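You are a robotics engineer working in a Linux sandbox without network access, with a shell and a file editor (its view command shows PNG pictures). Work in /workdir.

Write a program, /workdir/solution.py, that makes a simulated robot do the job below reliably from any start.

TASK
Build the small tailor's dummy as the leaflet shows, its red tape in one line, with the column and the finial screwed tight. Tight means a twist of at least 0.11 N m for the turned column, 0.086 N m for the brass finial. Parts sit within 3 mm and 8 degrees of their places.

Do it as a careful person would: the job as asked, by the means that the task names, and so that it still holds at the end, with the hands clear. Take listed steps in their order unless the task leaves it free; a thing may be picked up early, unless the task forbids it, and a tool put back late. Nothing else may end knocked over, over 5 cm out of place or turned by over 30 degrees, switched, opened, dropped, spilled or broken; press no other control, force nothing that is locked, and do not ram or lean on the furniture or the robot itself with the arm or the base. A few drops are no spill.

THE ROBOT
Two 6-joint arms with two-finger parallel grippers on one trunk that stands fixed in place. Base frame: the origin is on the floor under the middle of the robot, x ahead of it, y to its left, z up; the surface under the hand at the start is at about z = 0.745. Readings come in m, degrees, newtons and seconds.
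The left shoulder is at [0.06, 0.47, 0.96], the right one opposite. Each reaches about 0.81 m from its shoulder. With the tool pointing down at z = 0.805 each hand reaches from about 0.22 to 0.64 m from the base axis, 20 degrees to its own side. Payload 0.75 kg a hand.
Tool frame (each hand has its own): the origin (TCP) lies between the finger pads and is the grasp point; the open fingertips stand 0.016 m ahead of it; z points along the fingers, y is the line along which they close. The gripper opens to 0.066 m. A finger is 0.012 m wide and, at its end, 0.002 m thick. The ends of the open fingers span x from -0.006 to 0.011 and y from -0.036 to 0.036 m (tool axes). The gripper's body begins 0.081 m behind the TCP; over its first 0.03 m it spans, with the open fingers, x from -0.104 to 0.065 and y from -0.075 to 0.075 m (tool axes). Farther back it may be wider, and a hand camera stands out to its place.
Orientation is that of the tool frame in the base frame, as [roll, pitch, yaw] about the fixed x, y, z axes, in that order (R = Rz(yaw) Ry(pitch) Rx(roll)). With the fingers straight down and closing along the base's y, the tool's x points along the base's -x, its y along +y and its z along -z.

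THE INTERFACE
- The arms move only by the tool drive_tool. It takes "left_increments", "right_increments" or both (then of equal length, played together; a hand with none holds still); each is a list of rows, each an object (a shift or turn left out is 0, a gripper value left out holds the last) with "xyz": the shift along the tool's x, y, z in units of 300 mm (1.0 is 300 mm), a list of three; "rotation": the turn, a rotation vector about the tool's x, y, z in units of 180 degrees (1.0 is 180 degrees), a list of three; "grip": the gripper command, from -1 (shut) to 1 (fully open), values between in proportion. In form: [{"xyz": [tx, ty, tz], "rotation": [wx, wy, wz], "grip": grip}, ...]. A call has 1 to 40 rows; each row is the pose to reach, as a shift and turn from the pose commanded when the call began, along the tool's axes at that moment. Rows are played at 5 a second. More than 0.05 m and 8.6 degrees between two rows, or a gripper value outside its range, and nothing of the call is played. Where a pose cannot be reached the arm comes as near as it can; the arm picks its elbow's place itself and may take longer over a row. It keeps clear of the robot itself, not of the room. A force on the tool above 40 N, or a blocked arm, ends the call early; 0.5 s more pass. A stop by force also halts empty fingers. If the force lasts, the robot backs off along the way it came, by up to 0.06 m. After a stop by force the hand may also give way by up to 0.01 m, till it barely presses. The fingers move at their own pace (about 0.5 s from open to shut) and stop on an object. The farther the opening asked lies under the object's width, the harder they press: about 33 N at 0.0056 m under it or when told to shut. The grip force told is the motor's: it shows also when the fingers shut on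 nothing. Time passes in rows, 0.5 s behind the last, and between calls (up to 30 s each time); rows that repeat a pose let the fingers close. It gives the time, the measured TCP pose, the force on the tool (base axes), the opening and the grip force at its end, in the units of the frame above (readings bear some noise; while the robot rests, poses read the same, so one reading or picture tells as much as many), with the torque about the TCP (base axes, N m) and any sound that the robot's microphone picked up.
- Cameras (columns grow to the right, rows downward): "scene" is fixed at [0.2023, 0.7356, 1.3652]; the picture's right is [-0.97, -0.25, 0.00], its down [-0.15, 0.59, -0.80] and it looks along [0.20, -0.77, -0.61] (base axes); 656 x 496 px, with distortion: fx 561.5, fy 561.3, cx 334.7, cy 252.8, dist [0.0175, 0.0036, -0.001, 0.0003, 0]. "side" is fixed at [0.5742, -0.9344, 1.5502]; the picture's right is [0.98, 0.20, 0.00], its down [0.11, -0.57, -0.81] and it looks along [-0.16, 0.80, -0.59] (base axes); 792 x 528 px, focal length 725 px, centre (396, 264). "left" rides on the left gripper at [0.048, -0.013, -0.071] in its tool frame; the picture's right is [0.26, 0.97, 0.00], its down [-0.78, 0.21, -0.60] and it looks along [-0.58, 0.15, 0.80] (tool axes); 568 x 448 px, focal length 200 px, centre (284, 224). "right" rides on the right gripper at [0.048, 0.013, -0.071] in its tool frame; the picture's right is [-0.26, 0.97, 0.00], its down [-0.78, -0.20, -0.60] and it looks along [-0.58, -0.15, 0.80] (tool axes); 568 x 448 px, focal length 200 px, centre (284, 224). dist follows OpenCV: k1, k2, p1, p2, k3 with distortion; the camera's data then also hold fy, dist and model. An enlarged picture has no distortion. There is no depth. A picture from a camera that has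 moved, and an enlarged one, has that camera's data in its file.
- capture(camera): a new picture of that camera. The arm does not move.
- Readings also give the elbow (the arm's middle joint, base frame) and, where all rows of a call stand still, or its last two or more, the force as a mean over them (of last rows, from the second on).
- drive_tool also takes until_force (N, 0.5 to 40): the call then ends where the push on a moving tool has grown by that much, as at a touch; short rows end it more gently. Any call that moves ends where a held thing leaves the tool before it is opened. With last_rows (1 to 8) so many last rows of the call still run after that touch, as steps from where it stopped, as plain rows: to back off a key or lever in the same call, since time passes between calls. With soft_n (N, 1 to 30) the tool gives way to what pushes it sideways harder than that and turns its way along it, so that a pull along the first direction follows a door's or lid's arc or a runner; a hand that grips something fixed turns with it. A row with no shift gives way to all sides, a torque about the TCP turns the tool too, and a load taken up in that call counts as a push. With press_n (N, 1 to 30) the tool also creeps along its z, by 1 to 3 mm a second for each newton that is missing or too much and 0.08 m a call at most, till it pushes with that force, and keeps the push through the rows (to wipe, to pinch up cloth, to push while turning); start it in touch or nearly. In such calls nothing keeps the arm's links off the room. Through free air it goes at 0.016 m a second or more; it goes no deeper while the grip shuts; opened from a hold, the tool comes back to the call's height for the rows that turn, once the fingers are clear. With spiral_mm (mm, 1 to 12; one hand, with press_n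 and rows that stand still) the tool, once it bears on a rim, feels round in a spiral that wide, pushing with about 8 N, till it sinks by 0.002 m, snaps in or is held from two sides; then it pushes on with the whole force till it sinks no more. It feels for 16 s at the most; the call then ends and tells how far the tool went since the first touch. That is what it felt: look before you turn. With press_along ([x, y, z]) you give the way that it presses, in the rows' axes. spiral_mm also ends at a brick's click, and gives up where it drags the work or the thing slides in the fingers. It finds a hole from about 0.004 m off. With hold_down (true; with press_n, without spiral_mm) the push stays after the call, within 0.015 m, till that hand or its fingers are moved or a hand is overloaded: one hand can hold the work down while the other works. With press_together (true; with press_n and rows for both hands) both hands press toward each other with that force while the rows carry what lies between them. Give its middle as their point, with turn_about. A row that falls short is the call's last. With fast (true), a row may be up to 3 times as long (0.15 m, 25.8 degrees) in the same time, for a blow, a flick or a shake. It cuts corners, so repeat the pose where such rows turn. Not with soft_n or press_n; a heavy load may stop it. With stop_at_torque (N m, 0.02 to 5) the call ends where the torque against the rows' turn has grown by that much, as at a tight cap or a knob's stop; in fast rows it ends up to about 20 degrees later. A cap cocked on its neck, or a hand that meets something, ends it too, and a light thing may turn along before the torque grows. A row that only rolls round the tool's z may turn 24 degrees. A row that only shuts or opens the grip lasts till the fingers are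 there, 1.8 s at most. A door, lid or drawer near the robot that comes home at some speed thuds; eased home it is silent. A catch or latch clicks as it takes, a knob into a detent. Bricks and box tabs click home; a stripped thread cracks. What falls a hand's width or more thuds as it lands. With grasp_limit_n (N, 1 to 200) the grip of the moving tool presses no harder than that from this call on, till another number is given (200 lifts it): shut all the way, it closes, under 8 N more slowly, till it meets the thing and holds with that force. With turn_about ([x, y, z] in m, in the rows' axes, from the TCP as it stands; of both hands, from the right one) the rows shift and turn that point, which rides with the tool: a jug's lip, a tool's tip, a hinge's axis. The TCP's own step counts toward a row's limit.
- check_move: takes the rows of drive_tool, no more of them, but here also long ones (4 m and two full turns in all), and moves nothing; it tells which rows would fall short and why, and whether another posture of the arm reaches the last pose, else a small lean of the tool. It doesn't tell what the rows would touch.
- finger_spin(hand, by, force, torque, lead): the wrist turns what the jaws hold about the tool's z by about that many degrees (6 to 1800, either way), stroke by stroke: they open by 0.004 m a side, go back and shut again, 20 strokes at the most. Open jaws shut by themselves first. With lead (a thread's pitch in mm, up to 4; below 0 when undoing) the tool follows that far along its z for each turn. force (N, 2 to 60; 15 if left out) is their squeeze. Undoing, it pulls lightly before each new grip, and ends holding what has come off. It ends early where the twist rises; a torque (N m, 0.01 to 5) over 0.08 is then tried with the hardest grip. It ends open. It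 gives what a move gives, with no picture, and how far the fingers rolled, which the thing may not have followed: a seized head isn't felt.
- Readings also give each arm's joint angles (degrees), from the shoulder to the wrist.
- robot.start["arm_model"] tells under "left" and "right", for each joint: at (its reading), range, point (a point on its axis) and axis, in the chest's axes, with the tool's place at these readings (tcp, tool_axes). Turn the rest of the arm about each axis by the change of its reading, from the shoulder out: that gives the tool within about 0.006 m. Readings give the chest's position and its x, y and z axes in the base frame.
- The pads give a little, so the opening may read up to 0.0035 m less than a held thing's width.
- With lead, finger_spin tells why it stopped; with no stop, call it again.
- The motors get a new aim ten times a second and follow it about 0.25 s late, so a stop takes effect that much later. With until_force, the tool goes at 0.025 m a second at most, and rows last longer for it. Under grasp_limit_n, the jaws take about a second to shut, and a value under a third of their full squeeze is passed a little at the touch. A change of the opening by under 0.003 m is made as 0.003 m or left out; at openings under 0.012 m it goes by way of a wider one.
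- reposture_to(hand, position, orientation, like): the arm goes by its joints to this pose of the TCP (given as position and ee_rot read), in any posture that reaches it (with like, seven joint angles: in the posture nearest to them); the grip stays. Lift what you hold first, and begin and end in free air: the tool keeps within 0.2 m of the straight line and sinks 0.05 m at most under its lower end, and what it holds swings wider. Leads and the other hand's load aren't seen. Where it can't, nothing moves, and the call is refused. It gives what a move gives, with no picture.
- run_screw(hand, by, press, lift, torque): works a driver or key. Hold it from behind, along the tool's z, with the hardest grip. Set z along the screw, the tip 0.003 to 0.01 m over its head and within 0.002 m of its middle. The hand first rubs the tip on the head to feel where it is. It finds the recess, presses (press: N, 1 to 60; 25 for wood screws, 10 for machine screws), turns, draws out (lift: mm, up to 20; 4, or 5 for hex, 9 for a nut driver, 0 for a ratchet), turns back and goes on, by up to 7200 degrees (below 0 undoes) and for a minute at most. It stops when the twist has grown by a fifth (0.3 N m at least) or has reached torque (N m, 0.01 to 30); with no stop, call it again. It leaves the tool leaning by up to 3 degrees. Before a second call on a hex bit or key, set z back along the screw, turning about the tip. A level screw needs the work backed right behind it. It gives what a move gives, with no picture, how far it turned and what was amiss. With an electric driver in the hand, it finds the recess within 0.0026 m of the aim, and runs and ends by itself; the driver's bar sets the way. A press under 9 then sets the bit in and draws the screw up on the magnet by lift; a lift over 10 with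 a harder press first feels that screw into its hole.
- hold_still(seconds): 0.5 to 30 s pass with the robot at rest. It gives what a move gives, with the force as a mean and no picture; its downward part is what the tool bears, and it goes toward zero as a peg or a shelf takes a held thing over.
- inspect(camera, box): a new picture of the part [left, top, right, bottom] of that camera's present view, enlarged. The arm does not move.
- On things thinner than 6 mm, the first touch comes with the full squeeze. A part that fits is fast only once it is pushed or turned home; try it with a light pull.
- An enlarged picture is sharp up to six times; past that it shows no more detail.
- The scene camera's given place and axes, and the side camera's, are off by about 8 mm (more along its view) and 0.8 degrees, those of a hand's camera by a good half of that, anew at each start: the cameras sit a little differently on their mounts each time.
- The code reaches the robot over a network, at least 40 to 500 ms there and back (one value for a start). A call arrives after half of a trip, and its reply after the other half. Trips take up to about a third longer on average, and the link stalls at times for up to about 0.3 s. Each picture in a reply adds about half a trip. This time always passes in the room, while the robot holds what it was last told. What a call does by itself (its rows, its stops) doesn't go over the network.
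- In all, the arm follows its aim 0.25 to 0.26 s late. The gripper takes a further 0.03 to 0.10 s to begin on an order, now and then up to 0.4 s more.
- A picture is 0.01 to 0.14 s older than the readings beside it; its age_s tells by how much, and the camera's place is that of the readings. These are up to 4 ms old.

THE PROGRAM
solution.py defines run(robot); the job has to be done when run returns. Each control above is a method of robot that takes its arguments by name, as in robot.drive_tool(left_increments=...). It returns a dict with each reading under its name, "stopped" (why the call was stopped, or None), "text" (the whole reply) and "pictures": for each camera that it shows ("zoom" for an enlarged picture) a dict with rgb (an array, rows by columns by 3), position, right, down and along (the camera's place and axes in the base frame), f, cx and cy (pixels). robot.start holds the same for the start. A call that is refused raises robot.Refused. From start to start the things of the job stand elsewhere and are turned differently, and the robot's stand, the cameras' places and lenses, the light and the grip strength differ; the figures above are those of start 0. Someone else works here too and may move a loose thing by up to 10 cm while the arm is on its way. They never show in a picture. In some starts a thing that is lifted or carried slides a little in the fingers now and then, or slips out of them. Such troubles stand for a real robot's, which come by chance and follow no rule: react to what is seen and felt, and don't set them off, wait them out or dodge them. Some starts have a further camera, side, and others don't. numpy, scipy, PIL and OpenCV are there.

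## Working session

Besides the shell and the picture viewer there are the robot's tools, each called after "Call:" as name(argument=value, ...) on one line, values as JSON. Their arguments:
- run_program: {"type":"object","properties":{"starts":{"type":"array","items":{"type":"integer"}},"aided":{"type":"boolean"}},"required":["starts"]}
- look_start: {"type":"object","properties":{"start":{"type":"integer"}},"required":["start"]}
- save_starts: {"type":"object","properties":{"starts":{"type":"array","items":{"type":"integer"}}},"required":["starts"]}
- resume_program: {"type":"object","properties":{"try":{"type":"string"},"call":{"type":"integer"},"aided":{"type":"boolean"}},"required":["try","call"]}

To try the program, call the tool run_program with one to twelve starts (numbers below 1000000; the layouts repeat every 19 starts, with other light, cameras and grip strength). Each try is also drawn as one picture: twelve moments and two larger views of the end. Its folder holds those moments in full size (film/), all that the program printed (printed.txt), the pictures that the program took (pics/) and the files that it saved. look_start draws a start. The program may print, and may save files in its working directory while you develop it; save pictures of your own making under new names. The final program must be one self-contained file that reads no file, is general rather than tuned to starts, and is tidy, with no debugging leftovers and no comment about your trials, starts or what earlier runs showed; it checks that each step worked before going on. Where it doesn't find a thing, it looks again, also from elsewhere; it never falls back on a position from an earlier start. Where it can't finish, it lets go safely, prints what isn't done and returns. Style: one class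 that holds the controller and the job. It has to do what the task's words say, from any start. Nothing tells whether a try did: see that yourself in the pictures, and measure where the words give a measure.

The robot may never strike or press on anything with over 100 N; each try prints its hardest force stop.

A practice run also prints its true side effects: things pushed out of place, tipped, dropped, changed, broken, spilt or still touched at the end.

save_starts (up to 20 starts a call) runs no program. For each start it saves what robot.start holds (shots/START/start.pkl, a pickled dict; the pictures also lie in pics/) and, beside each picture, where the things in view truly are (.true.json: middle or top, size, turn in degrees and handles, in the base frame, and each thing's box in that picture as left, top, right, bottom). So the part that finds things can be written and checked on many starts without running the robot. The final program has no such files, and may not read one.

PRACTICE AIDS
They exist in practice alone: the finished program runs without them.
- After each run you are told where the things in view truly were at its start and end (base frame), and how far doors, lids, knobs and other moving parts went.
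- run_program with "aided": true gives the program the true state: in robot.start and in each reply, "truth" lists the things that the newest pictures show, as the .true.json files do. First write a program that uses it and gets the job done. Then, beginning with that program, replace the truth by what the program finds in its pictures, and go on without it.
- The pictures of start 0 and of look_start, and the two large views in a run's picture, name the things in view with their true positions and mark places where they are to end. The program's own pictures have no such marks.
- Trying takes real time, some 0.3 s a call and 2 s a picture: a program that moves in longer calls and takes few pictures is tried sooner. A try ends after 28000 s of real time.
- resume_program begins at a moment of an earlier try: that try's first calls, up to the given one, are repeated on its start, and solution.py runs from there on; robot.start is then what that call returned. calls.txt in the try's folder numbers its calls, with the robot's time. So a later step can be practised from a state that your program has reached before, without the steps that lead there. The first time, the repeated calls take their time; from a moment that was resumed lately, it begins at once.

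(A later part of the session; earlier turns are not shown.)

```bash
cd /workdir; cat src/a_*.py src/b_*.py
```

```text
"""Builds the small tailor's dummy from the parts that lie on the table.

Outlines of the parts, fitted to camera pictures, feed one Kalman filter that
holds the poses of the parts and the errors of the cameras and arms. One hand
builds; the other fetches far parts, watches the joints and steadies the work.
Lengths are in metres and angles in radians unless a comment says otherwise.
"""
import contextlib
import itertools
import math
from types import SimpleNamespace

import cv2
import numpy as np
from scipy.spatial import cKDTree
from scipy.spatial.transform import Rotation

MM, DEG = 1e-3, math.pi / 180
TABLE_Z = 0.745


# ---------------------------------------------------------------- rigid motions

def rot_x(angle):
    c, s = math.cos(angle), math.sin(angle)
    return np.array([[1, 0, 0], [0, c, -s], [0, s, c]])


def rot_y(angle):
    c, s = math.cos(angle), math.sin(angle)
    return np.array([[c, 0, s], [0, 1, 0], [-s, 0, c]])


def rot_z(angle):
    c, s = math.cos(angle), math.sin(angle)
    return np.array([[c, -s, 0], [s, c, 0], [0, 0, 1]])


def frame(rotation=None, position=(0, 0, 0)):
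    pose = np.eye(4)
    if rotation is not None:
        pose[:3, :3] = rotation
    pose[:3, 3] = position
    return pose


def shift(x=0.0, y=0.0, z=0.0):
    return frame(position=(x, y, z))


def inverse(pose):
    return frame(pose[:3, :3].T, -pose[:3, :3].T @ pose[:3, 3])


def from_vector(vector):
    """The pose for a shift and a rotation vector."""
    return frame(cv2.Rodrigues(np.array(vector[3:], float))[0], vector[:3])


def to_vector(pose):
    return np.concatenate([pose[:3, 3], Rotation.from_matrix(pose[:3, :3]).as_rotvec()])


def between(start, end):
    """Shift and rotation vector from one pose to another, in the axes of the first."""
    return to_vector(inverse(start) @ end)


def apply(pose, points):
    return np.asarray(points) @ pose[:3, :3].T + pose[:3, 3]


def unit(vectors):
    return vectors / (np.linalg.norm(vectors, axis=-1, keepdims=True) + 1e-12)


def wrap(angle):
    return (angle + math.pi) % (2 * math.pi) - math.pi


def heading(vector):
    return math.atan2(vector[1], vector[0])


def lean(pose):
    """The angle between a pose's z axis and the vertical."""
    return math.acos(np.clip(pose[2, 2], -1, 1))


def spread(shifts, turns):
    """Six standard deviations from shifts in mm and turns in degrees."""
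    return np.concatenate([np.broadcast_to(shifts, 3) * MM, np.broadcast_to(turns, 3) * DEG])


# ------------------------------------------------------------------------- arms

SIDE = {'left': 1, 'right': -1}
OTHER = {'left': 'right', 'right': 'left'}
SHOULDER = {hand: np.array([0.06, 0.47 * side, 0.96]) for hand, side in SIDE.items()}
UPPER_ARM, FOREARM, WRIST_TO_TCP = np.array([0.06, 0, 0.3]), 0.3, 0.1997
FLANGE = np.array([[0.0, 0, 1], [0, 1, 0], [-1, 0, 0]])
DOWN = np.diag([-1.0, 1, -1])
JOINT_RANGE = np.array([[-170, -95, 24, -120, -98, -168], [170, 66, 160, 120, 120, 168]]) * DEG
DECK_EDGE = np.array([0.172, 0.833])
ARM_BALLS = 8
WRIST_BEND = 12 * DEG
FULL_GAP, TIP = 0.066, 0.016


def arm_chain(hand, joints):
    """The tool pose, and a point on and the direction of every joint's axis."""
    side, shoulder = SIDE[hand], SHOULDER[hand]
    waist = rot_z(-side * joints[0])
    upper = waist @ rot_y(joints[1])
    fore = upper @ rot_y(joints[2] - math.pi / 2)
    rolled = fore @ rot_x(-side * joints[3])
    bent = rolled @ rot_y(joints[4])
    elbow = shoulder + upper @ UPPER_ARM
    wrist = elbow + fore[:, 0] * FOREARM
    tool = frame(bent @ rot_x(-side * joints[5]) @ FLANGE, wrist + bent[:, 0] * WRIST_TO_TCP)
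    points = [shoulder, shoulder, elbow, wrist, wrist, wrist]
    axes = [-side * waist[:, 2], waist[:, 1], waist[:, 1],
            -side * fore[:, 0], rolled[:, 1], -side * bent[:, 0]]
    return tool, points, axes


def forward(hand, joints):
    return arm_chain(hand, joints)[0]


def solve_arm(hand, tool):
    """The joints for a tool pose; an arm that is too short points toward it."""
    side, axes = SIDE[hand], tool[:3, :3] @ FLANGE.T
    wrist = tool[:3, 3] - axes[:, 0] * WRIST_TO_TCP - SHOULDER[hand]
    upper, crank = np.linalg.norm(UPPER_ARM), math.atan2(UPPER_ARM[0], UPPER_ARM[2])
    cosine = (wrist @ wrist - upper ** 2 - FOREARM ** 2) / (2 * upper * FOREARM)
    bend = math.acos(np.clip(cosine, -1, 1))
    pitch = (math.atan2(math.hypot(*wrist[:2]), wrist[2]) - crank
             - math.atan2(FOREARM * math.sin(bend), upper + FOREARM * math.cos(bend)))
    rest = (rot_z(heading(wrist)) @ rot_y(pitch + bend + crank - math.pi / 2)).T @ axes
    sign = 1 if rest[2, 0] <= 0 else -1
    return np.array([-side * heading(wrist), pitch, bend + crank,
                     -side * math.atan2(sign * rest[1, 0], -sign * rest[2, 0]),
                     sign * math.acos(np.clip(rest[0, 0], -1, 1)),
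                     -side * math.atan2(sign * rest[0, 1], sign * rest[0, 2])])


def in_range(joints):
    """Whether a posture keeps off the joints' stops and off the straight wrist."""
    return bool(np.all((joints > JOINT_RANGE[0]) & (joints < JOINT_RANGE[1]))
                and abs(joints[4]) > WRIST_BEND)


def gravity_torques(hand, joints):
    tool, points, axes = arm_chain(hand, joints)
    shoulder, elbow, wrist = points[1:4]
    links = [(0.8, (shoulder + elbow) / 2, 2), (0.75, (elbow + wrist) / 2, 4),
             (0.9, (wrist + tool[:3, 3]) / 2, 6)]
    torques = np.zeros(6)
    for mass, centre, carriers in links:
        for j in range(carriers):
            arm = centre - points[j]
            torques[j] += 9.81 * mass * (axes[j][1] * arm[0] - axes[j][0] * arm[1])
    return torques


def joint_lag(hand, joints, direction):
    """How far sag and friction keep joints from their command when they last moved so."""
    load = gravity_torques(hand, joints)
    sag = np.array([0, 0.15, 0.15, 0.5, 0.5, 0]) * load
    friction = np.array([0.3, 0.15, 0.3, 0.2, 0.2, 0.3]) + 0.075 * abs(load)
    return (sag - direction * friction) * DEG


def hand_spheres(gap):
    """Centres and radii of balls that cover the gripper, in the tool frame."""
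    half = gap / MM / 2
    finger = [(2, 3, 11, 7), (2, 5, 0, 11), (1, 9, -15, 14), (0, 14, -35, 19), (0, 20, -60, 24)]
    balls = [(x, side * (half + y), z, r) for x, y, z, r in finger for side in (-1, 1)]
    balls += [(x, y, -108, 32) for x, y in ((-76, 0), (-40, 0), (36, 0), (0, -46), (0, 46))]
    balls += [(48, 0, -80, 28), (0, 0, -150, 52), (0, 0, -200, 48)]
    balls = np.array(balls) * MM
    return balls[:, :3], balls[:, 3]


def arm_spheres(hand, joints, gap):
    """The tool pose, and balls that cover the gripper and then the arm, in the base frame."""
    tool, points, _ = arm_chain(hand, joints)
    centres, radii = hand_spheres(gap)
    links = np.vstack([np.linspace(points[1], points[2], 5)[2:],
                       np.linspace(points[2], points[3], 7)[1:-1]])
    return tool, np.vstack([apply(tool, centres), links]), np.append(radii, [0.045] * ARM_BALLS)


def behind_balls(points, eye, centres, radii):
    """Which points some balls hide from an eye."""
    rays, offsets = points - eye, centres - eye
    nearest = unit(rays) @ offsets.T
    along = np.clip(nearest, 0, np.linalg.norm(rays, axis=1, keepdims=True))
    beyond = np.sum(offsets ** 2, 1) - radii ** 2
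    return np.any((beyond + along * (along - 2 * nearest) < 0) & (beyond > 0), 1)


def robot_distance(hand, points):
    """How far points are from the robot's deck and from the base of an arm."""
    deck = np.linalg.norm(np.maximum(points[:, [0, 2]] - DECK_EDGE, 0), axis=1)
    offsets = points - SHOULDER[hand]
    base = np.hypot(np.linalg.norm(offsets[:, :2], axis=1), np.maximum(offsets[:, 2], 0))
    return np.minimum(deck, base - 0.1)


# ------------------------------------------------------------------------ parts

CLOTH, WOOD, LINEN, RED, BRASS, BROWN, STEEL, BLACK, GREEN, BLUE = range(10)
UNLIKE, ANYTHING = -1, -2


def shape(rings, tenon=None, hollow=False):
    """A part as a stack of elliptic rings about the dummy's axis, its tape toward -y.

    A ring is its height, half length, half width and middle in y (mm), and the
    material up to the next ring. A tenon is its half length, half width and height.
    """
    rings = np.array(rings, float)
    sizes, materials = rings[:, :4] * MM, rings[:-1, 4].astype(int)
    tenon = None if tenon is None else np.array(tenon) * MM
    top = sizes[:, 0].max()
    return SimpleNamespace(rings=sizes, materials=materials, tenon=tenon, hollow=hollow,
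                           taped=LINEN in materials, radius=sizes[:, 1].max(), top=top,
                           height=top + (0 if tenon is None else tenon[2]))


def turned(rings, hollow=False):
    return shape([(z, r, r, 0, material) for z, r, material in rings], hollow=hollow)


SHAPES = {
    'foot': turned([(0, 0, BLACK), (0, 65.3, BLACK), (8.2, 66, BLACK), (10.4, 64.9, BLACK),
                    (22.2, 17, BLACK), (22.2, 4, STEEL), (28.5, 4, STEEL), (29.8, 3.2, STEEL),
                    (29.8, 0, STEEL)]),
    'column': turned([(0, 0, BROWN), (0, 16.8, BROWN), (12.4, 16.7, BROWN), (17.8, 11, BROWN),
                      (31.8, 13.4, BROWN), (47, 10.4, BROWN), (55, 14.9, BROWN), (55, 4.5, STEEL),
                      (78.5, 4.5, STEEL), (80, 3.3, STEEL), (80, 0, STEEL)]),
    'collar': turned([(0, 5.1, BRASS), (0, 21.1, BRASS), (10, 21, BRASS), (10, 5.1, BRASS),
                      (6, 5.1, BRASS)], hollow=True),
    'hip': shape([(0, 0, 0, 0, WOOD), (0, 42.4, 26.5, 1, LINEN), (9, 43.5, 27.3, 1, LINEN),
                  (18.1, 43.6, 27.7, 1, BLACK), (21.4, 43.6, 27.6, 1, LINEN),
                  (30, 42.5, 26.9, 1, LINEN), (38, 40.3, 26.2, 1, LINEN),
                  (45, 38.5, 25, 1, WOOD), (45, 0, 0, 0, WOOD)], tenon=(12, 6.5, 10)),
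    'waist': shape([(0, 0, 0, 0, WOOD), (0, 38.5, 25, 1, LINEN), (8, 36, 24.1, 0.7, LINEN),
                    (16, 32.9, 22.8, 0.3, LINEN), (21.2, 32.4, 22.3, 0.1, GREEN),
                    (24.6, 32.2, 22.2, -0.1, LINEN), (33, 32.7, 22.9, -0.7, LINEN),
                    (40, 34, 23.5, -1, WOOD), (40, 0, 0, 0, WOOD)], tenon=(12, 6.5, 10)),
    'chest': shape([(0, 0, 0, 0, WOOD), (0, 34, 23.5, -1, LINEN), (10, 36, 24.4, -1.3, LINEN),
                    (20.2, 38.9, 27.7, -3, BLUE), (23.5, 39.4, 27.7, -3, LINEN),
                    (31, 40.1, 27.5, -2.8, LINEN), (37, 41, 27, -2, WOOD), (37, 0, 0, 0, WOOD)],
                   tenon=(12, 6.5, 10)),
    'shoulder': shape([(0, 0, 0, 0, WOOD), (0, 41, 27, -2, LINEN), (8, 43.5, 25.2, -1.2, LINEN),
                       (16, 45.6, 22.1, -0.2, LINEN), (24, 45.3, 19.1, 0.6, LINEN),
                       (28, 45, 17.7, 0.9, LINEN), (30, 42.9, 17.3, 0.8, LINEN),
                       (34, 34.5, 16.6, 0.8, LINEN), (39, 22.7, 15.8, 0.5, LINEN),
                       (43, 16.4, 15, 0, WOOD), (43, 0, 0, 0, WOOD)], tenon=(7, 4.5, 10)),
    'neck': shape([(0, 0, 0, 0, WOOD), (0, 16.5, 15, 0, LINEN), (7, 14.9, 14.4, 0, LINEN),
                   (14, 14.1, 14.1, 0, LINEN), (22, 13.9, 13.9, 0, WOOD), (22, 2.9, 2.9, 0, STEEL),
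                   (36.8, 2.9, 2.9, 0, STEEL), (38, 2, 2, 0, STEEL), (38, 0, 0, 0, STEEL)]),
    'disc': turned([(0, 3.3, BROWN), (0, 15.4, BROWN), (9.5, 15.2, BROWN), (9.5, 3.3, BROWN),
                    (6, 3.3, BROWN)], hollow=True),
    'finial': turned([(0, 0, BRASS), (0, 9.1, BRASS), (4.8, 9.1, BRASS), (8, 11.9, BRASS),
                      (17.5, 11.9, BRASS), (22, 9.6, BRASS), (26, 6.6, BRASS), (29, 1.5, BRASS),
                      (29, 0, BRASS)]),
}
ORDER = list(SHAPES)
# What each part is mounted on, and how many mm above that part's underside it sits.
SEATS = {'column': ('foot', 22.2), 'collar': ('column', 55), 'hip': ('column', 65),
         'waist': ('hip', 45), 'chest': ('waist', 40), 'shoulder': ('chest', 37),
         'neck': ('shoulder', 43), 'disc': ('neck', 22), 'finial': ('neck', 31.5)}
# The threads: how far above its seat a part rests before it is turned, and when it is tight (N m).
THREADS = {'column': SimpleNamespace(lead_in=5 * MM, pitch=1.25 * MM, tight=0.11),
           'finial': SimpleNamespace(lead_in=5.3 * MM, pitch=1.0 * MM, tight=0.086)}
# The leaflet's board, from the middle of its lower edge: it leans away along x.
BOARD = np.array([(0.134 * up, y, 0.265 * up) for up in np.linspace(0, 1, 30)
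                  for y in np.linspace(-0.21, 0.21, 43)])
TAPE_HALF_WIDTH = 1.8 * MM


def middle(name):
    return np.array([0, 0, SHAPES[name].height / 2])


def extent(name):
    """The radius of a ball about a part's middle that holds it."""
    rings = SHAPES[name].rings
    return np.hypot(rings[:, 0] - SHAPES[name].height / 2, rings[:, 1]).max()


def surface(rings, band, part, angle):
    """Points part way up a band between two rings, with the ways round and up."""
    rise = rings[band + 1] - rings[band]
    z, a, b, y = np.moveaxis(rings[band] + rise * part[..., None], -1, 0)
    dz, da, db, dy = np.moveaxis(rise, -1, 0)
    c, s = np.cos(angle), np.sin(angle)
    return (np.stack([a * c, y + b * s, z], -1),
            unit(np.stack([-(a + 1e-6) * s, (b + 1e-6) * c, 0 * z], -1)),
            unit(np.stack([da * c, dy + db * s, dz], -1)))


def facing(rings, band, part, angle, eye):
    points, around, up = surface(rings, *np.broadcast_arrays(band, part, angle))
    return np.sum(unit(np.cross(around, up)) * unit(eye - points), -1)


def skin(name, step):
    """Points all over a part, about a step apart, with their normals and materials."""
    part, rows = SHAPES[name], []
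    for band, (low, high) in enumerate(zip(part.rings, part.rings[1:])):
        levels = math.ceil(np.linalg.norm((high - low)[:2]) / step)
        for level in (np.arange(levels) + 0.5) / levels:
            count = math.ceil(math.pi * (low + (high - low) * level)[1:3].sum() / step)
            rows += [(band, level, 2 * math.pi * i / count) for i in range(count)]
    band, level, angle = np.array(rows).T
    points, around, up = surface(part.rings, band.astype(int), level, angle)
    return points, unit(np.cross(around, up)), part.materials[band.astype(int)]


def resting_poses(name, lying):
    """The ways in which a part stands or lies on the table, its middle over the origin."""
    if not lying:
        oval = SHAPES[name].tenon is not None
        return [frame(rot_z(k * math.pi / 12), (0, 0, TABLE_Z)) for k in range(12 if oval else 1)]
    points = skin(name, 4 * MM)[0]
    axes = min((rot_x(angle * DEG) for angle in range(70, 111)),
               key=lambda turn: (points.mean(0) - points).dot(turn[2]).max())
    pose = frame(axes, [*-axes[:2] @ middle(name), TABLE_Z - points.dot(axes[2]).min()])
    return [frame(rot_z(k * math.pi / 12)) @ pose for k in range(24)]


def upright(pose):
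    return lean(pose) < 20 * DEG


def on_table(pose, slide, turn):
    """The deviations of a resting part that may have slid (mm) and turned (degrees)."""
    if upright(pose):
        return spread((slide, slide, 0.1), (0.2, 0.2, turn))
< truncated lines 345-425 >
...6],
                        [-1.42, -0.16, 15.43], [-12.17, 2.87, -14]]) * MM + [0, gap / 2, 0]
    rows = []
    for k, (first, last, count) in enumerate([(0.1, 0.95, 16), (0.25, 0.8, 8), (0.05, 0.7, 12)]):
        along = corners[k + 1] - corners[k]
        for level, side in itertools.product(np.linspace(first, last, count), (-1, 1)):
            point = corners[k] + along * level
            vectors = np.array([point, unit(along), unit(corners.mean(0) - point)]) * [1, side, 1]
            rows.append([*vectors.ravel(), BLACK, UNLIKE])
    return np.array(rows)


# ----------------------------------------------------------------------- grasps

# Per part, in mm: the height at which the pads take it, how far the fingertips
# reach below that, and its width there across y and, for a tenon, across x.
HOLDS = {'foot': (26.7, 3.2, 8), 'column': (55, 7, 30), 'collar': (5.7, 4.2, 42),
         'hip': (50.5, 4.2, 13, 24), 'waist': (45.5, 4.2, 13, 24), 'chest': (42.5, 4.2, 13, 24),
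         'shoulder': (48.5, 4.2, 9, 14), 'neck': (15, 8, 28, 28), 'disc': (5.6, 4.1, 31),
         'finial': (13, 8, 24)}
LYING_HOLDS = {'column': [(69, 7, 9), (31, 7, 27)], 'hip': [(54.5, 5, 24)], 'waist': [(49.5, 5, 24)],
               'chest': [(46.5, 5, 24)], 'shoulder': [(52.5, 5, 14)], 'neck': [(15, 7, 28)],
               'finial': [(14, 6, 24)]}
PAD = np.array([(3 + side * (9 - z / 5), 0, z) for z in range(-14, 17, 2)
                for side in np.linspace(-1, 1, 7)]) * MM


def grasps(name, pose, tilts):
    """Ways to take a resting part with the jaws level, each as a tool pose in its frame."""
    if upright(pose):
        height, depth, *widths = np.array(HOLDS[name]) * MM
        yaws = heading(pose[:, 0]) + np.arange(16) * math.pi / 8
        holds = [(yaw, height, depth, widths[k // 4 % len(widths)]) for k, yaw in enumerate(yaws)
                 if k % 4 == 0 or not SHAPES[name].taped]
    else:
        holds = [(heading(pose[:, 2]) + k * math.pi, *np.array(hold) * MM)
                 for hold in LYING_HOLDS.get(name, []) for k in (0, 1)]
    for tilt, (yaw, height, depth, width) in itertools.product(tilts, holds):
        axes = rot_z(yaw) @ rot_y(tilt * DEG) @ DOWN
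        pad = PAD @ axes.T
        lowest = pad[:, 2].min()
        touch = np.append(pad[pad[:, 2] < lowest + 2 * depth, :2].mean(0), lowest + depth)
        if name in THREADS and tilt == 0:
            touch[:2] = 0
        tool = inverse(pose) @ frame(axes, apply(pose, [0, 0, height]) - touch)
        if upright(pose) or not contains(name, apply(tool, PAD + [0, width / 2 + 2 * MM, 0])).any():
            yield SimpleNamespace(tool=tool, width=width, tilt=tilt, opening=width + 0.018)


# --------------------------------------------------------------------- pictures

# Per material: the colour under the light that shows the cloth in its own, and
# the spread of redness, blueness and brightness.
COLOURS = np.array([
    (92, 108, 90, 0.04, 0.035, 0.36), (215, 172, 105, 0.06, 0.09, 0.25),
    (175, 168, 142, 0.035, 0.06, 0.45), (130, 22, 20, 0.35, 0.25, 0.4),
    (165, 135, 42, 0.07, 0.22, 0.5), (68, 42, 28, 0.14, 0.1, 0.45),
    (175, 175, 170, 0.04, 0.05, 0.45), (30, 29, 28, 0.045, 0.065, 0.55),
    (25, 90, 35, 0.25, 0.25, 0.4), (28, 45, 130, 0.2, 0.3, 0.4)], np.float32)


def colour_features(rgb):
    red, green, blue = np.moveaxis(np.log(np.maximum(rgb, 0) + 12), -1, 0)
    return np.stack([red - green, blue - green, green], -1)


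def material_odds(rgb):
    """For every pixel the probability of each material; brass in a glare looks like wood."""
    offsets = (colour_features(rgb)[..., None, :] - colour_features(COLOURS[:, :3])) / COLOURS[:, 3:]
    density = (1 + np.sum(offsets ** 2, -1) / 6) ** -4.5 / COLOURS[:, 3:].prod(1)
    odds = density / (density.sum(-1, keepdims=True) + 0.05)
    odds[..., BRASS] += odds[..., WOOD]
    return odds


def picture_pose(picture):
    axes = np.column_stack([picture['right'], picture['down'], picture['along']])
    return frame(Rotation.from_matrix(axes).as_matrix(), picture['position'])


def picture_lens(picture):
    return np.array([picture['f'], picture['cx'] - 0.5, picture['cy'] - 0.5])


def project(lens, points):
    return points[..., :2] / np.maximum(points[..., 2:], 1e-3) * lens[0] + lens[1:]


def on_plane(lens, camera, pixels, height):
    """Where the rays of pixels meet a level plane; far off if they never do."""
    flat = (np.asarray(pixels) - lens[1:]) / lens[0]
    rays = np.concatenate([flat, np.ones_like(flat[..., :1])], -1) @ camera[:3, :3].T
    return camera[:3, 3] + rays * (height - camera[2, 3]) / np.minimum(rays[..., 2:], -1e-3)


def white_balance(picture):
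    """Gains that give the table's cloth its own colour."""
    rows, columns = np.mgrid[2:picture['rgb'].shape[0]:4, 2:picture['rgb'].shape[1]:4]
    x, y, _ = on_plane(picture_lens(picture), picture_pose(picture),
                       np.stack([columns, rows], -1), TABLE_Z).transpose(2, 0, 1)
    on_table = (x > 0.28) & (x < 0.58) & (y > -0.35) & (y < 0.6)
    colours = picture['rgb'][rows, columns][on_table].astype(np.float32)
    colours = colours[(colours[:, 1] > 55) & (colours[:, 1] < 165)]
    return COLOURS[CLOTH, :3] / np.median(colours, 0) if len(colours) > 50 else np.ones(3, np.float32)


def edge_pixels(view, pose, outline):
    """The pixels of an outline and the normals there that point to the inner side."""
    points = apply(pose, outline[:, :3])
    pixels = project(view.lens, points)
    along, inward = (project(view.lens, points + outline[:, i:i + 3] @ pose[:3, :3].T * 1e-4) - pixels
                     for i in (3, 6))
    normals = unit(along[:, ::-1] * [-1, 1])
    return pixels, normals * np.sign(np.sum(normals * inward, 1, keepdims=True))


def in_picture(view, pixels, margin=1):
    return np.all((pixels > margin) & (pixels < np.array(view.image.shape[1::-1]) - 1 - margin), -1)


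def slide_outline(view, pose, outline, reach):
    """Turns a pose about the camera, by up to so many pixels, to where its outline fits best."""
    odds = material_odds(cv2.resize(view.image, None, fx=1 / 3, fy=1 / 3,
                                    interpolation=cv2.INTER_AREA))
    outline = outline[outline[:, 10] == UNLIKE]
    pixels, normals = edge_pixels(view, pose, outline)
    steps = int(reach / 3) + 1
    pad = ((2 * steps + 3,) * 2,) * 2
    maps = {int(material): (np.pad(odds[..., int(material)], pad),
                            np.pad(1 - odds[..., int(material)], pad))
            for material in set(outline[:, 9])}
    score = np.zeros((2 * steps + 1,) * 2, np.float32)
    nearness = np.exp(-np.linspace(-0.6, 0.6, len(score)) ** 2)
    usable = in_picture(view, pixels, -3 * steps)
    for pixel, normal, material in zip(pixels[usable], normals[usable], outline[usable, 9]):
        sides = np.round((pixel + [4 * normal, -4 * normal] - 1) / 3).astype(int) + steps + 3
        inner, outer = (chart[v:v + len(score), u:u + len(score)]
                        for chart, (u, v) in zip(maps[int(material)], sides))
        score += inner * outer
    score = cv2.GaussianBlur(score, (0, 0), 0.8) * np.outer(nearness, nearness)
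    best = np.unravel_index(np.argmax(score), score.shape)
    centre = apply(pose, outline[:, :3].mean(0))
    moved = centre + np.append((np.array(best[::-1]) - steps) * 3 * centre[2] / view.lens[0], 0)
    return from_vector([0, 0, 0, *np.cross(unit(centre), unit(moved))]) @ pose


def find_edges(view, outline, pixels, normals, reach):
    """Looks along each normal for a step between the right materials."""
    steps = np.arange(-reach - 5, reach + 6, dtype=np.float32)
    lines = (pixels[:, None] + normals[:, None] * steps[:, None]).astype(np.float32)
    colours = cv2.remap(view.image, lines[..., 0], lines[..., 1], cv2.INTER_LINEAR)
    odds, index, visible = material_odds(colours), np.arange(len(outline)), in_picture(view, lines)
    inner = odds[index, :, outline[:, 9].astype(int)]
    outer = np.select([outline[:, 10:] == UNLIKE, outline[:, 10:] == ANYTHING], [1 - inner, 1],
                      odds[index, :, outline[:, 10].astype(int)])
    slope = np.pad(np.linalg.norm(colours[:, 2:] - colours[:, :-2], axis=-1), ((0, 0), (1, 1)))

    def at(values, *offsets):
        return np.max([values[:, 5 + offset:len(steps) - 5 + offset] for offset in offsets], 0)

    score = at(inner, 2, 3, 5) * at(outer, -2, -3, -5)
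    score *= np.clip(at(slope, 0) / 15, 0, 1) * (at(visible, 3) & at(visible, -3))
    score *= at(slope, 0) >= at(slope, -2, -1, 1, 2)
    best = np.argmax(score * np.exp(-(steps[5:-5] / reach) ** 2), 1)
    before, peak, after = (slope[index, best + k] for k in (4, 5, 6))
    fraction = np.clip((before - after) / (2 * (before - 2 * peak + after) - 1e-9), -0.5, 0.5)
    covered = (odds[index, best + 2, BLACK] > 0.5) & (outline[:, 10] == UNLIKE)
    return pixels + normals * (steps[best + 5] + fraction)[:, None], score[index, best] > 0.4, covered


def fit_outline(view, outline_at, expected, covariance, reach):
    """Fits a pose in the camera's frame to the picture, or gives None.

    The result holds the pose, the curvature and slope of the picture's cost there,
    and how many edge points, and what share of them, were found where they belong.
    """
    pose, prior = expected, np.linalg.inv(covariance)
    outline = outline_at(pose)
    if np.sum(outline[:, 10] == UNLIKE) < 8:
        return None
    if reach > 12:
        pose = slide_outline(view, pose, outline, reach)
    for span in (14, 8, 5, 3, 3) if reach > 7 else (7, 4, 3):
        outline = outline_at(pose)
        if len(outline) < 8:
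            return None
        pixels, normals = edge_pixels(view, pose, outline)
        targets, found, covered = find_edges(view, outline, pixels, normals, span)
        found &= ~covered | (span <= 5)
        if found.sum() < 8:
            return None
        for scale in np.maximum(span / np.array([2.5, 4, 5.5, 7]), 0.6):
            points = apply(pose, outline[:, :3])
            misses = np.sum(normals * (project(view.lens, points) - targets), 1)
            slopes = np.column_stack([normals, -np.sum(normals * points[:, :2], 1) / points[:, 2]])
            slopes = slopes * (view.lens[0] / points[:, 2:]) @ pose[:3, :3]
            jacobian = np.hstack([slopes, np.cross(outline[:, :3], slopes)])
            weighted = jacobian.T * found / (1 + (misses / scale) ** 2) ** 2 / (2 * scale) ** 2
            curvature, slope = weighted @ jacobian, weighted @ misses
            step = -np.linalg.solve(curvature + prior, slope + prior @ between(expected, pose))
            pose = pose @ from_vector(step)
    good = found & (abs(misses) < 1.5)
    due = good | in_picture(view, pixels) & (outline[:, 9] != STEEL)
    return SimpleNamespace(pose=pose, curvature=curvature, slope=slope + curvature @ step,
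                           count=good.sum(), share=good.sum() / max(due.sum(), 1),
                           outline=outline, good=good, pixels=pixels)


def odds_at(view, pixels, materials):
    """The probabilities of materials at some pixels; none outside the picture."""
    if view.odds is None:
        view.odds = material_odds(view.image)
    u, v = np.moveaxis(np.clip(pixels + 0.5, 0, np.array(view.image.shape[1::-1]) - 1).astype(int), -1, 0)
    return view.odds[v, u, materials] * in_picture(view, pixels, 0)


def likeness(view, camera, name, pose, shifts):
    """For each shift of a pose, how much the picture looks like the part there, on the cloth."""
    points, normals, materials = skin(name, extent(name) / 5)
    points = apply(inverse(camera), apply(pose, points) + shifts[:, None])
    pixels = project(view.lens, points)
    front = -np.sum(unit(points) * (normals @ pose[:3, :3].T @ camera[:3, :3]), -1)
    front *= front > 0.25
    inside = np.sum(front * odds_at(view, pixels, materials), 1) / (front.sum(1) + 1e-9)
    angles = np.arange(16) * math.pi / 8
    ways = np.column_stack([np.cos(angles), np.sin(angles)])
    rim = np.take_along_axis(pixels, np.argmax(pixels @ ways.T, 1)[..., None], 1)
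    rim += ways * (2 + 0.15 * extent(name) * view.lens[0] / np.maximum(points[:, :1, 2:], 0.02))
    return inside * np.sqrt(odds_at(view, rim, CLOTH).mean(1))


def sightings(view, camera, name, lying, places, hidden):
    """The most likely resting poses of a part at some places, well apart and the best first."""
    poses, found = resting_poses(name, lying), []
    cross = 0.4 * extent(name) * np.array([[0, 0, 0], [1, 0, 0], [-1, 0, 0], [0, 1, 0], [0, -1, 0]])
    points = apply(inverse(camera), apply(poses[0], middle(name)) + places[:, None] + cross)
    pixels = project(view.lens, points)
    alike = sum(odds_at(view, pixels, kind) for kind in set(SHAPES[name].materials)).mean(1) > 0.35
    places = places[alike][~hidden(points[alike, 0])]
    if len(places):
        scores = np.array([likeness(view, camera, name, pose, places) for pose in poses])
        while len(found) < 5 and scores.max() > 0.25:
            turn, place = np.unravel_index(np.argmax(scores), scores.shape)
            found.append(shift(*places[place]) @ poses[turn])
            scores[:, np.linalg.norm(places - places[place], axis=1) < extent(name)] = 0
    return found


def leaflet_votes(view, camera, stands):
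    """For some places and turns of the leaflet, how well paper and cloth lie where they should."""
    edge = np.linspace(-0.2, 0.2, 9)
    paper = [(0.004, y, 0.008) for y in edge] + [(z / 2, y, z) for y in (-0.2, 0.2) for z in (0.03, 0.06)]
    cloth = [(-0.008, y, 0) for y in edge] + [(x, y, 0) for y in (-0.22, 0.22) for x in (-0.005, 0.005)]
    points = np.array(paper + cloth) @ stands[:, :3, :3].transpose(0, 2, 1) + stands[:, None, :3, 3]
    pixels = project(view.lens, apply(inverse(camera), points))
    white = odds_at(view, pixels, STEEL) + odds_at(view, pixels, LINEN)
    return (white - odds_at(view, pixels, CLOTH)) @ np.repeat([1, -1], [len(paper), len(cloth)])


def tape_votes(view, name, pose, turns, hidden):
    """For turns of a part about its axis, how much red rather than linen lies where its tape is."""
    part = SHAPES[name]
    low, high = part.rings[1, 0], part.top
    heights = low + (high - low) * np.linspace(0.1, 0.9, 9)
    band = np.searchsorted(part.rings[:, 0], heights) - 1
    level = (heights - part.rings[band, 0]) / np.diff(part.rings[:, 0])[band]
    across = np.linspace(-1, 1, 5 if part.tenon is None else 15) * (0.1 if part.tenon is None else 0.2)
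    grid = np.broadcast_arrays(band[:, None], level[:, None], turns[:, None, None] + across - math.pi / 2)
    points = apply(pose, surface(part.rings, *grid)[0])
    pixels = project(view.lens, points)
    seen = (facing(part.rings, *grid, inverse(pose)[:3, 3]) > 0.25).all(-1)
    seen &= ~hidden(points[:, :, len(across) // 2].reshape(-1, 3)).reshape(seen.shape)
    red, linen = odds_at(view, pixels, RED), odds_at(view, pixels, LINEN)
    return np.sum(seen * (np.minimum(red.sum(-1) / 3, 1) - linen.min(-1)), 1)
```

```bash
cd /workdir; sed -n 130,218p src/b_vision.py; cat src/c_filter.py
```

```text
def on_table(pose, slide, turn):
    """The deviations of a resting part that may have slid (mm) and turned (degrees)."""
    if upright(pose):
        return spread((slide, slide, 0.1), (0.2, 0.2, turn))
    return spread(np.hypot(slide * np.linalg.norm(pose[:2, :3], axis=0), 0.7), max(turn, 3))


def contains(name, points, margin=0.3 * MM):
    part = SHAPES[name]
    rings = part.rings[1:3] if part.hollow else part.rings[1:-1]
    x, y, z = np.moveaxis(points, -1, 0)
    heights = rings[:, 0] + np.arange(len(rings)) * 1e-7
    a, b, offset = (np.interp(z, heights, rings[:, i]) for i in (1, 2, 3))
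    inside = (x / (a - margin)) ** 2 + ((y - offset) / (b - margin)) ** 2 < 1
    inside &= (z > margin) & (z < part.top - margin)
    if part.tenon is not None:
        a, b, height = part.tenon + MM
        inside |= (abs(x) < a) & (abs(y) < b) & (z > part.top) & (z < part.top + height)
    return inside


def hidden_by(name, points, eye):
    """Which points a part hides from an eye, all in that part's frame."""
    radius, rays = extent(name) + 5 * MM, unit(eye - points)
    closest = np.sum((middle(name) - points) * rays, -1)
    near = np.linalg.norm(points + rays * closest[:, None] - middle(name), axis=1) < radius
    near &= (closest > -radius) & (closest < np.linalg.norm(eye - points, axis=1))
    steps = np.append(np.arange(1, 12, 1.5) * MM, np.arange(12 * MM, 2 * radius, 3 * MM))
    march = np.maximum(closest[near] - radius, 0)[:, None] + steps
    near[near] = contains(name, points[near, None] + rays[near, None] * march[..., None]).any(1)
    return near


def part_outline(name, eye, step):
    """The edges that a part shows to an eye.

    Each row is a point, the way along the edge, the way to its inner side, and the
    materials on the inner and the outer side.
    """
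    part, rows = SHAPES[name], []
    rings, materials = part.rings, part.materials

    def add(band, level, angle, upright, side, inner, outer):
        band, level, angle = np.broadcast_arrays(band, level, angle)
        points, around, up = surface(rings, band, level, angle)
        across = (np.cross(around, up) if outer == UNLIKE else around) if upright else up
        rows.append(np.column_stack([points, up if upright else around, across * side,
                                     np.tile([inner, outer], (len(points), 1))]))

    for k in range(1, len(materials)):
        count = int(np.clip(math.pi * rings[k, 1:3].sum() / step, 10, 90))
        angle = (np.arange(count) + 0.5) * 2 * math.pi / count
        below, above = facing(rings, k - 1, 1.0, angle, eye), facing(rings, k, 0.0, angle, eye)
        both = angle[(below > 0.1) & (above > 0.1)]
        before, after = rings[k] - rings[k - 1], rings[k + 1] - rings[k]
        if materials[k] != materials[k - 1]:
            add(k, 0.0, both, False, 1, materials[k], materials[k - 1])
        if part.hollow and k == 3:
            add(k - 1, 1.0, angle[below > 0.1], False, -1, materials[k], ANYTHING)
        elif before[1] * after[0] > before[0] * after[1]:
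            add(k, 0.0, angle[(below <= 0) & (above > 0)], False, 1, materials[k], UNLIKE)
            add(k - 1, 1.0, angle[(below > 0) & (above <= 0)], False, -1, materials[k - 1], UNLIKE)
    grid = np.linspace(0, 2 * math.pi, 49)
    for k, rise in enumerate(np.diff(rings, axis=0)):
        if rise[0] < 0.3 * MM:
            continue
        count = max(1, round(math.hypot(rise[0], rise[1]) / step))
        level = (np.arange(count) + 0.5) / count
        front = facing(rings, k, level[:, None], grid, eye)
        i, j = np.nonzero(front[:, :-1] * front[:, 1:] < 0)
        angle = grid[j] + grid[1] * front[i, j] / (front[i, j] - front[i, j + 1])
        add(k, level[i], angle, True, -1, materials[k], UNLIKE)
        for side in (-1, 1) if materials[k] == LINEN else ():
            angle = side * TAPE_HALF_WIDTH / (rings[k, 1] + rise[1] * level) - math.pi / 2
            seen = facing(rings, k, level, angle, eye) > 0.25
            add(k, level[seen], angle[seen], True, -side, RED, LINEN)
    rows = np.concatenate(rows)
    rows = rows[~hidden_by(name, rows[:, :3], eye)]
    against_itself = hidden_by(name, rows[:, :3], 2 * rows[:, :3] - eye)
    return rows[~(against_itself & (rows[:, 10] == UNLIKE))]


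def finger_outline(gap):
    """The edges of both fingers as the hand's own camera sees them, in the tool frame."""
    corners = np.array([[14.04, 15.41, -14], [8.78, 0.07, 16],
                        [-1.42, -0.16, 15.43], [-12.17, 2.87, -14]]) * MM + [0, gap / 2, 0]
    rows = []
    for k, (first, last, count) in enumerate([(0.1, 0.95, 16), (0.25, 0.8, 8), (0.05, 0.7, 12)]):
        along = corners[k + 1] - corners[k]
# -------------------------------------------------------------------- the robot

BACK_OFF, LIFT = 0.055, 0.03
TILTS = (0, 15, -15, 30, -30, 42, -42, 54, -54)
FLEX = spread(0.5, 0.1)
TABLE = np.mgrid[0.17:0.76:0.005, -0.5:0.75:0.005, 0:1].reshape(3, -1).T
# Where the hands' cameras are pointed in turn to see the whole table.
SURVEY = [('left', 0.42, 0.18), ('left', 0.55, 0.42), ('left', 0.3, 0.55),
          ('right', 0.36, 0.08), ('right', 0.55, -0.05), ('right', 0.36, -0.3)]
# How far tightening the finial turns the neck on its tenon.
NECK_PLAY = 3.5 * DEG
BUILDER, HELPER = 'left', 'right'


class Trouble(Exception):
    """A step did not work."""


class DummyBuilder:
    """Knows where everything is, moves the arms and does the job."""

    def __init__(self, robot):
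        self.robot, self.reply = robot, robot.start
        pictures = robot.start['pictures']
        self.fixed_cameras = [camera for camera in ('scene', 'side') if camera in pictures]
        self.lens = {camera: picture_lens(p) for camera, p in pictures.items()}
        self.size = {camera: np.array(p['rgb'].shape[1::-1]) for camera, p in pictures.items()}
        self.gains = {camera: white_balance(p) for camera, p in pictures.items()}
        self.cloud = {name: skin(name, 5 * MM)[0] for name in SHAPES}
        self.leaflet = np.mgrid[0.55:0.56, -0.2:0.56:0.01, TABLE_Z:1.02:0.01].reshape(3, -1).T
        self.tape, self.built, self.site, self.taken_from = {}, [], None, None
        self.surveyed = False

        # Every frame hangs on a parent and has six error states; an arm has nine more.
        frames = [*SIDE, *(camera + ' camera' for camera in pictures), *SHAPES]
        self.slot = {name: np.arange(6 * i, 6 * i + 6) for i, name in enumerate(frames)}
        for i, hand in enumerate(SIDE):
            self.slot[hand + ' arm'] = 6 * len(frames) + np.arange(9 * i, 9 * i + 9)
        self.state = np.zeros(6 * len(frames) + 18)
        self.covariance = np.zeros((len(self.state),) * 2)
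        self.parent, self.offset = {}, {}
        self.joints, self.command, self.extra_lag = {}, {}, {}
        for hand in SIDE:
            self.attach(hand, None, self.tool_reading(hand), FLEX)
            self.loosen(hand + ' arm', np.append(np.array([1.2, 0.6, 0.6, 2.5, 2.5, 2.5]) * DEG,
                                                 [4.5 * MM] * 3))
            self.attach(hand + ' camera', hand,
                        inverse(self.offset[hand]) @ picture_pose(pictures[hand]), spread(4, 0.45))
            self.joints[hand] = solve_arm(hand, self.offset[hand])
            self.command[hand] = None
            self.extra_lag[hand] = np.zeros((2, 6))
        for camera in self.fixed_cameras:
            self.attach(camera + ' camera', None, picture_pose(pictures[camera]),
                        spread((7, 7, 12), 0.7))

    # ---- the filter

    def attach(self, name, parent, offset, deviations):
        """Starts a frame's estimate afresh, at an offset from its parent."""
        slot = self.slot[name]
        self.parent[name], self.offset[name] = parent, offset
        self.state[slot] = self.covariance[slot] = self.covariance[:, slot] = 0
        self.loosen(name, deviations)

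    def hand_over(self, name, parent, deviations):
        self.attach(name, parent, inverse(self.pose(parent)) @ self.pose(name), deviations)

    def loosen(self, name, deviations):
        self.covariance[self.slot[name], self.slot[name]] += deviations ** 2

    def redefine(self, name, change):
        """Moves a frame within its body and keeps what is known about it."""
        slot, axes = self.slot[name], np.kron(np.eye(2), change[:3, :3].T)
        self.offset[name] = self.offset[name] @ from_vector(self.state[slot]) @ change
        self.state[slot] = 0
        self.covariance[slot] = axes @ self.covariance[slot]
        self.covariance[:, slot] = self.covariance[:, slot] @ axes.T

    def forget(self, name):
        """Gives up a part's place, and those of the parts that were built on it."""
        lost = self.built[self.built.index(name):] if name in self.built else []
        self.built = [part for part in self.built if part not in lost]
        for part in [part for part in self.parts() if {name, *lost} & set(self.chain(part))]:
            del self.parent[part]

    def chain(self, name):
        return [] if name is None else [name, *self.chain(self.parent[name])]

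    def parts(self):
        return [name for name in SHAPES if name in self.parent]

    def pose(self, name, state=None):
        """The best estimate of a frame in the base frame."""
        if name is None:
            return np.eye(4)
        state = self.state if state is None else state
        pose = self.offset[name] @ from_vector(state[self.slot[name]])
        if name not in SIDE:
            return self.pose(self.parent[name], state) @ pose
        errors, joints = state[self.slot[name + ' arm']], self.joints[name]
        return (shift(*errors[6:]) @ forward(name, joints + errors[:6])
                @ inverse(forward(name, joints)) @ pose)

    def relative(self, observer, name, state=None):
        """A frame's pose from another frame, and how it changes with the states."""
        state = self.state if state is None else state
        frames = set(self.chain(observer)) ^ set(self.chain(name))
        frames |= {hand + ' arm' for hand in frames & set(SIDE)}
        pose = inverse(self.pose(observer, state)) @ self.pose(name, state)
        jacobian = np.zeros((6, len(state)))
        for index in itertools.chain(*(self.slot[key] for key in frames)):
            nudged = state.copy()
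            nudged[index] += 1e-4
            change = inverse(self.pose(observer, nudged) @ pose) @ self.pose(name, nudged)
            jacobian[:, index] = np.append(change[:3, 3], change[[2, 0, 1], [1, 2, 0]]) * 1e4
        return pose, jacobian

    def doubt(self, observer, name):
        """The standard deviations of a frame's pose as seen from another."""
        jacobian = self.relative(observer, name)[1]
        return np.sqrt(np.diag(jacobian @ self.covariance @ jacobian.T))

    def fuse(self, observer, name, fit, floor):
        """Takes in a fitted outline, trusting it no further than the floor's covariance."""
        limit = np.linalg.inv(floor)
        damping = limit @ np.linalg.inv(fit.curvature + limit)
        curvature, slope = damping @ fit.curvature, damping @ fit.slope
        change = np.zeros_like(self.state)
        for _ in range(2):
            pose, jacobian = self.relative(observer, name, self.state + change)
            cross = self.covariance @ jacobian.T
            gain = cross @ np.linalg.inv(np.eye(6) + curvature @ jacobian @ cross)
            change = -gain @ (curvature @ (between(fit.pose, pose) - jacobian @ change) + slope)
        self.state += change
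        self.covariance -= gain @ curvature @ cross.T
        self.covariance = (self.covariance + self.covariance.T) / 2

    def tool_reading(self, hand):
        turn = Rotation.from_euler('xyz', self.reply[hand + '_ee_rot'], degrees=True)
        return frame(turn.as_matrix(), self.reply[hand + '_position'])

    def tool_moved(self, hand, reading):
        """Takes a new reading of a tool; what was known of the arm's flex fades with the way."""
        way, slot = between(self.offset[hand], reading), self.slot[hand]
        kept = math.exp(-np.linalg.norm(way[:3]) / 0.25 - np.linalg.norm(way[3:]) / 0.8)
        self.state[slot] *= kept
        self.covariance[slot] *= kept
        self.covariance[:, slot] *= kept
        self.loosen(hand, FLEX * math.sqrt(1 - kept ** 2))
        self.offset[hand], self.joints[hand] = reading, solve_arm(hand, reading)

    def call(self, control, **arguments):
        """Uses a control that moves or waits, and takes in its readings."""
        try:
            self.reply = getattr(self.robot, control)(**arguments)
        except self.robot.Refused as refusal:
            raise Trouble(f'{control} was refused: {refusal}') from refusal
        for hand in SIDE:
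            self.tool_moved(hand, self.tool_reading(hand))
        return self.reply

    def gap(self, hand):
        return self.reply[hand + '_finger_gap']

    # ---- looking

    def view(self, camera, box=None):
        """A new picture, whole or of a box, with its colours evened out."""
        box = (0, 0, *self.size[camera]) if box is None else box
        picture = self.robot.inspect(camera=camera, box=[int(v) for v in box])['pictures']['zoom']
        if camera in SIDE:
            self.tool_moved(camera, picture_pose(picture) @ inverse(self.offset[camera + ' camera']))
        image = cv2.GaussianBlur(picture['rgb'].astype(np.float32), (0, 0), 0.7) * self.gains[camera]
        return SimpleNamespace(camera=camera, eye=camera + ' camera', image=image,
                               lens=picture_lens(picture), odds=None)

    def close_up(self, camera, points, margin):
        """An enlarged picture of points with a margin round them, or None if out of sight."""
        local, size = apply(inverse(self.pose(camera + ' camera')), points), self.size[camera]
        pixels = project(self.lens[camera], local)
        seen = (local[:, 2] > 0.02) & np.all((pixels > 0) & (pixels < size), 1)
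        if seen.mean() < 0.4:
            return None
        low, high = pixels[seen].min(0), pixels[seen].max(0)
        scale = self.lens[camera][0] / local[seen, 2].mean()
        room = (high - low) * 1.5 + 2 * margin * scale
        span = size * min(max(*room / size, 1 / 6, scale * MM / 6), 1)
        corner = np.clip((low + high - span) / 2, 0, size - span)
        return self.view(camera, (*corner, *(corner + span)))

    def hider(self, eye, name=None):
        """A function that tells which points, in a camera's frame, arms or other parts hide."""
        camera = self.pose(eye)
        others = {other: inverse(self.pose(other)) @ camera for other in self.parts() if other != name}
        arms = [self.true_arm(hand, self.joints[hand], self.gap(hand)) for hand in SIDE]

        def hidden(points):
            mask = np.zeros(len(points), bool)
            for _, centres, radii in arms:
                mask |= behind_balls(apply(camera, points), camera[:3, 3], centres, 0.8 * radii)
            for other, pose in others.items():
                mask |= hidden_by(other, apply(pose, points), pose[:3, 3])
            return mask
        return hidden

    def in_sight(self, camera, name):
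        """The share of a part that a camera should see."""
        eye = camera + ' camera'
        points = apply(inverse(self.pose(eye)) @ self.pose(name), self.cloud[name][::3])
        pixels = project(self.lens[camera], points)
        shown = np.all((pixels > 0) & (pixels < self.size[camera]), 1)
        return np.mean(shown & ~self.hider(eye, name)(points))

    def outline_function(self, view, name):
        """Gives for a pose in the camera's frame the edges that should be in sight."""
        if name in SIDE:
            return lambda pose: finger_outline(self.gap(name))
        hidden = self.hider(view.eye, name)
        alike = {other: inverse(self.pose(other)) @ self.pose(view.eye) for other in self.parts()
                 if other != name and SHAPES[name].taped and SHAPES[other].taped}

        def outline_at(pose):
            eye = inverse(pose)[:3, 3]
            outline = part_outline(name, eye, max(7 * np.linalg.norm(eye) / view.lens[0], MM))
            points = apply(pose, outline[:, :3])
            unseen = hidden(points) | (outline[:, 9] == RED) & (not self.tape_known(name))
            for other, camera in alike.items():
                local = apply(camera, points)
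                in_front = hidden_by(other, local, 2 * local - camera[:3, 3])
                unseen |= contains(other, local, -1.5 * MM) | in_front & (outline[:, 10] == UNLIKE)
            return outline[~unseen]
        return outline_at

    def fit(self, view, name, within=None):
        """Fits a part, or a hand's fingers, near where it is expected; None if it isn't there."""
        expected, jacobian = self.relative(view.eye, name)
        centre = np.zeros(3) if name in SIDE else middle(name)
        ray = apply(expected, centre)
        distance, along = np.linalg.norm(ray), unit(ray) @ expected[:3, :3]
        pivot = np.eye(6)
        pivot[:3, 3:] = np.cross(centre, np.eye(3)).T
        floor = np.diag(spread(0.12 + 0.25 * distance / view.lens[0] / MM, 0.8) ** 2)
        floor[:3, :3] += np.outer(along, along) * (0.015 * distance) ** 2
        floor = pivot @ floor @ pivot.T
        covariance = jacobian @ self.covariance @ jacobian.T
        across = np.eye(3) - np.outer(along, along)
        sideways = math.sqrt(np.linalg.eigvalsh(across @ covariance[:3, :3] @ across)[-1])
        reach = min((within or 3.5 * sideways) * view.lens[0] / ray[2] + 2, 150)
        fit = fit_outline(view, self.outline_function(view, name), expected, covariance + floor, reach)
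        if fit is not None:
            miss = between(expected, fit.pose)
            fit.surprise, fit.floor = miss @ np.linalg.solve(covariance + floor, miss), floor
        return fit

    def measure(self, view, name, within=None, share=0.55):
        fit = self.fit(view, name, within)
        if fit is None or fit.count < 22 or fit.share < share or fit.surprise > 30:
            return False
        self.fuse(view.eye, name, fit, fit.floor)
        if name in self.tape:
            self.read_tape(view, name, fit.pose)
        return True

    def tape_known(self, name):
        if name not in self.tape:
            return True
        votes = self.tape[name]
        aside = abs(wrap(np.linspace(0, 2 * math.pi, len(votes), endpoint=False))) > 20 * DEG
        return votes[0] > votes[aside].max() + 3

    def read_tape(self, view, name, pose):
        """Adds what a picture shows of a part's tape, and turns its frame to agree."""
        known, votes = self.tape_known(name), self.tape[name]
        turns = np.linspace(0, 2 * math.pi, len(votes), endpoint=False)
        votes += tape_votes(view, name, pose, turns, self.hider(view.eye, name))
        nearness = np.exp(-(wrap(turns - turns[:, None]) / 0.15) ** 2)
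        best = np.argmax(nearness @ votes)
        if votes[best] < votes[0] + 0.5 or known and nearness[0, best] > 0.01:
            return
        centre = shift(y=SHAPES[name].rings[1:-1, 3].mean())
        self.redefine(name, centre @ frame(rot_z(turns[best])) @ inverse(centre))
        self.loosen(name, spread((0.5, 1, 0), (0, 0, 4)))
        self.tape[name] = np.roll(votes, -best)

    def look(self, name, cameras):
        """Measures a part with each of these cameras; gives those that saw it."""
        saw = []
        for camera in [camera for camera in cameras if self.in_sight(camera, name) > 0.15]:
            margin = 3 * self.doubt(camera + ' camera', name)[:3].max() + 3 * MM
            view = self.close_up(camera, apply(self.pose(name), self.cloud[name]), margin)
            if view is not None and self.measure(view, name):
                saw.append(camera)
        return saw

    def look_at_fingers(self, hand):
        size = self.size[hand]
        return self.measure(self.view(hand, (*size / 4, *size * 3 / 4)), hand)
```

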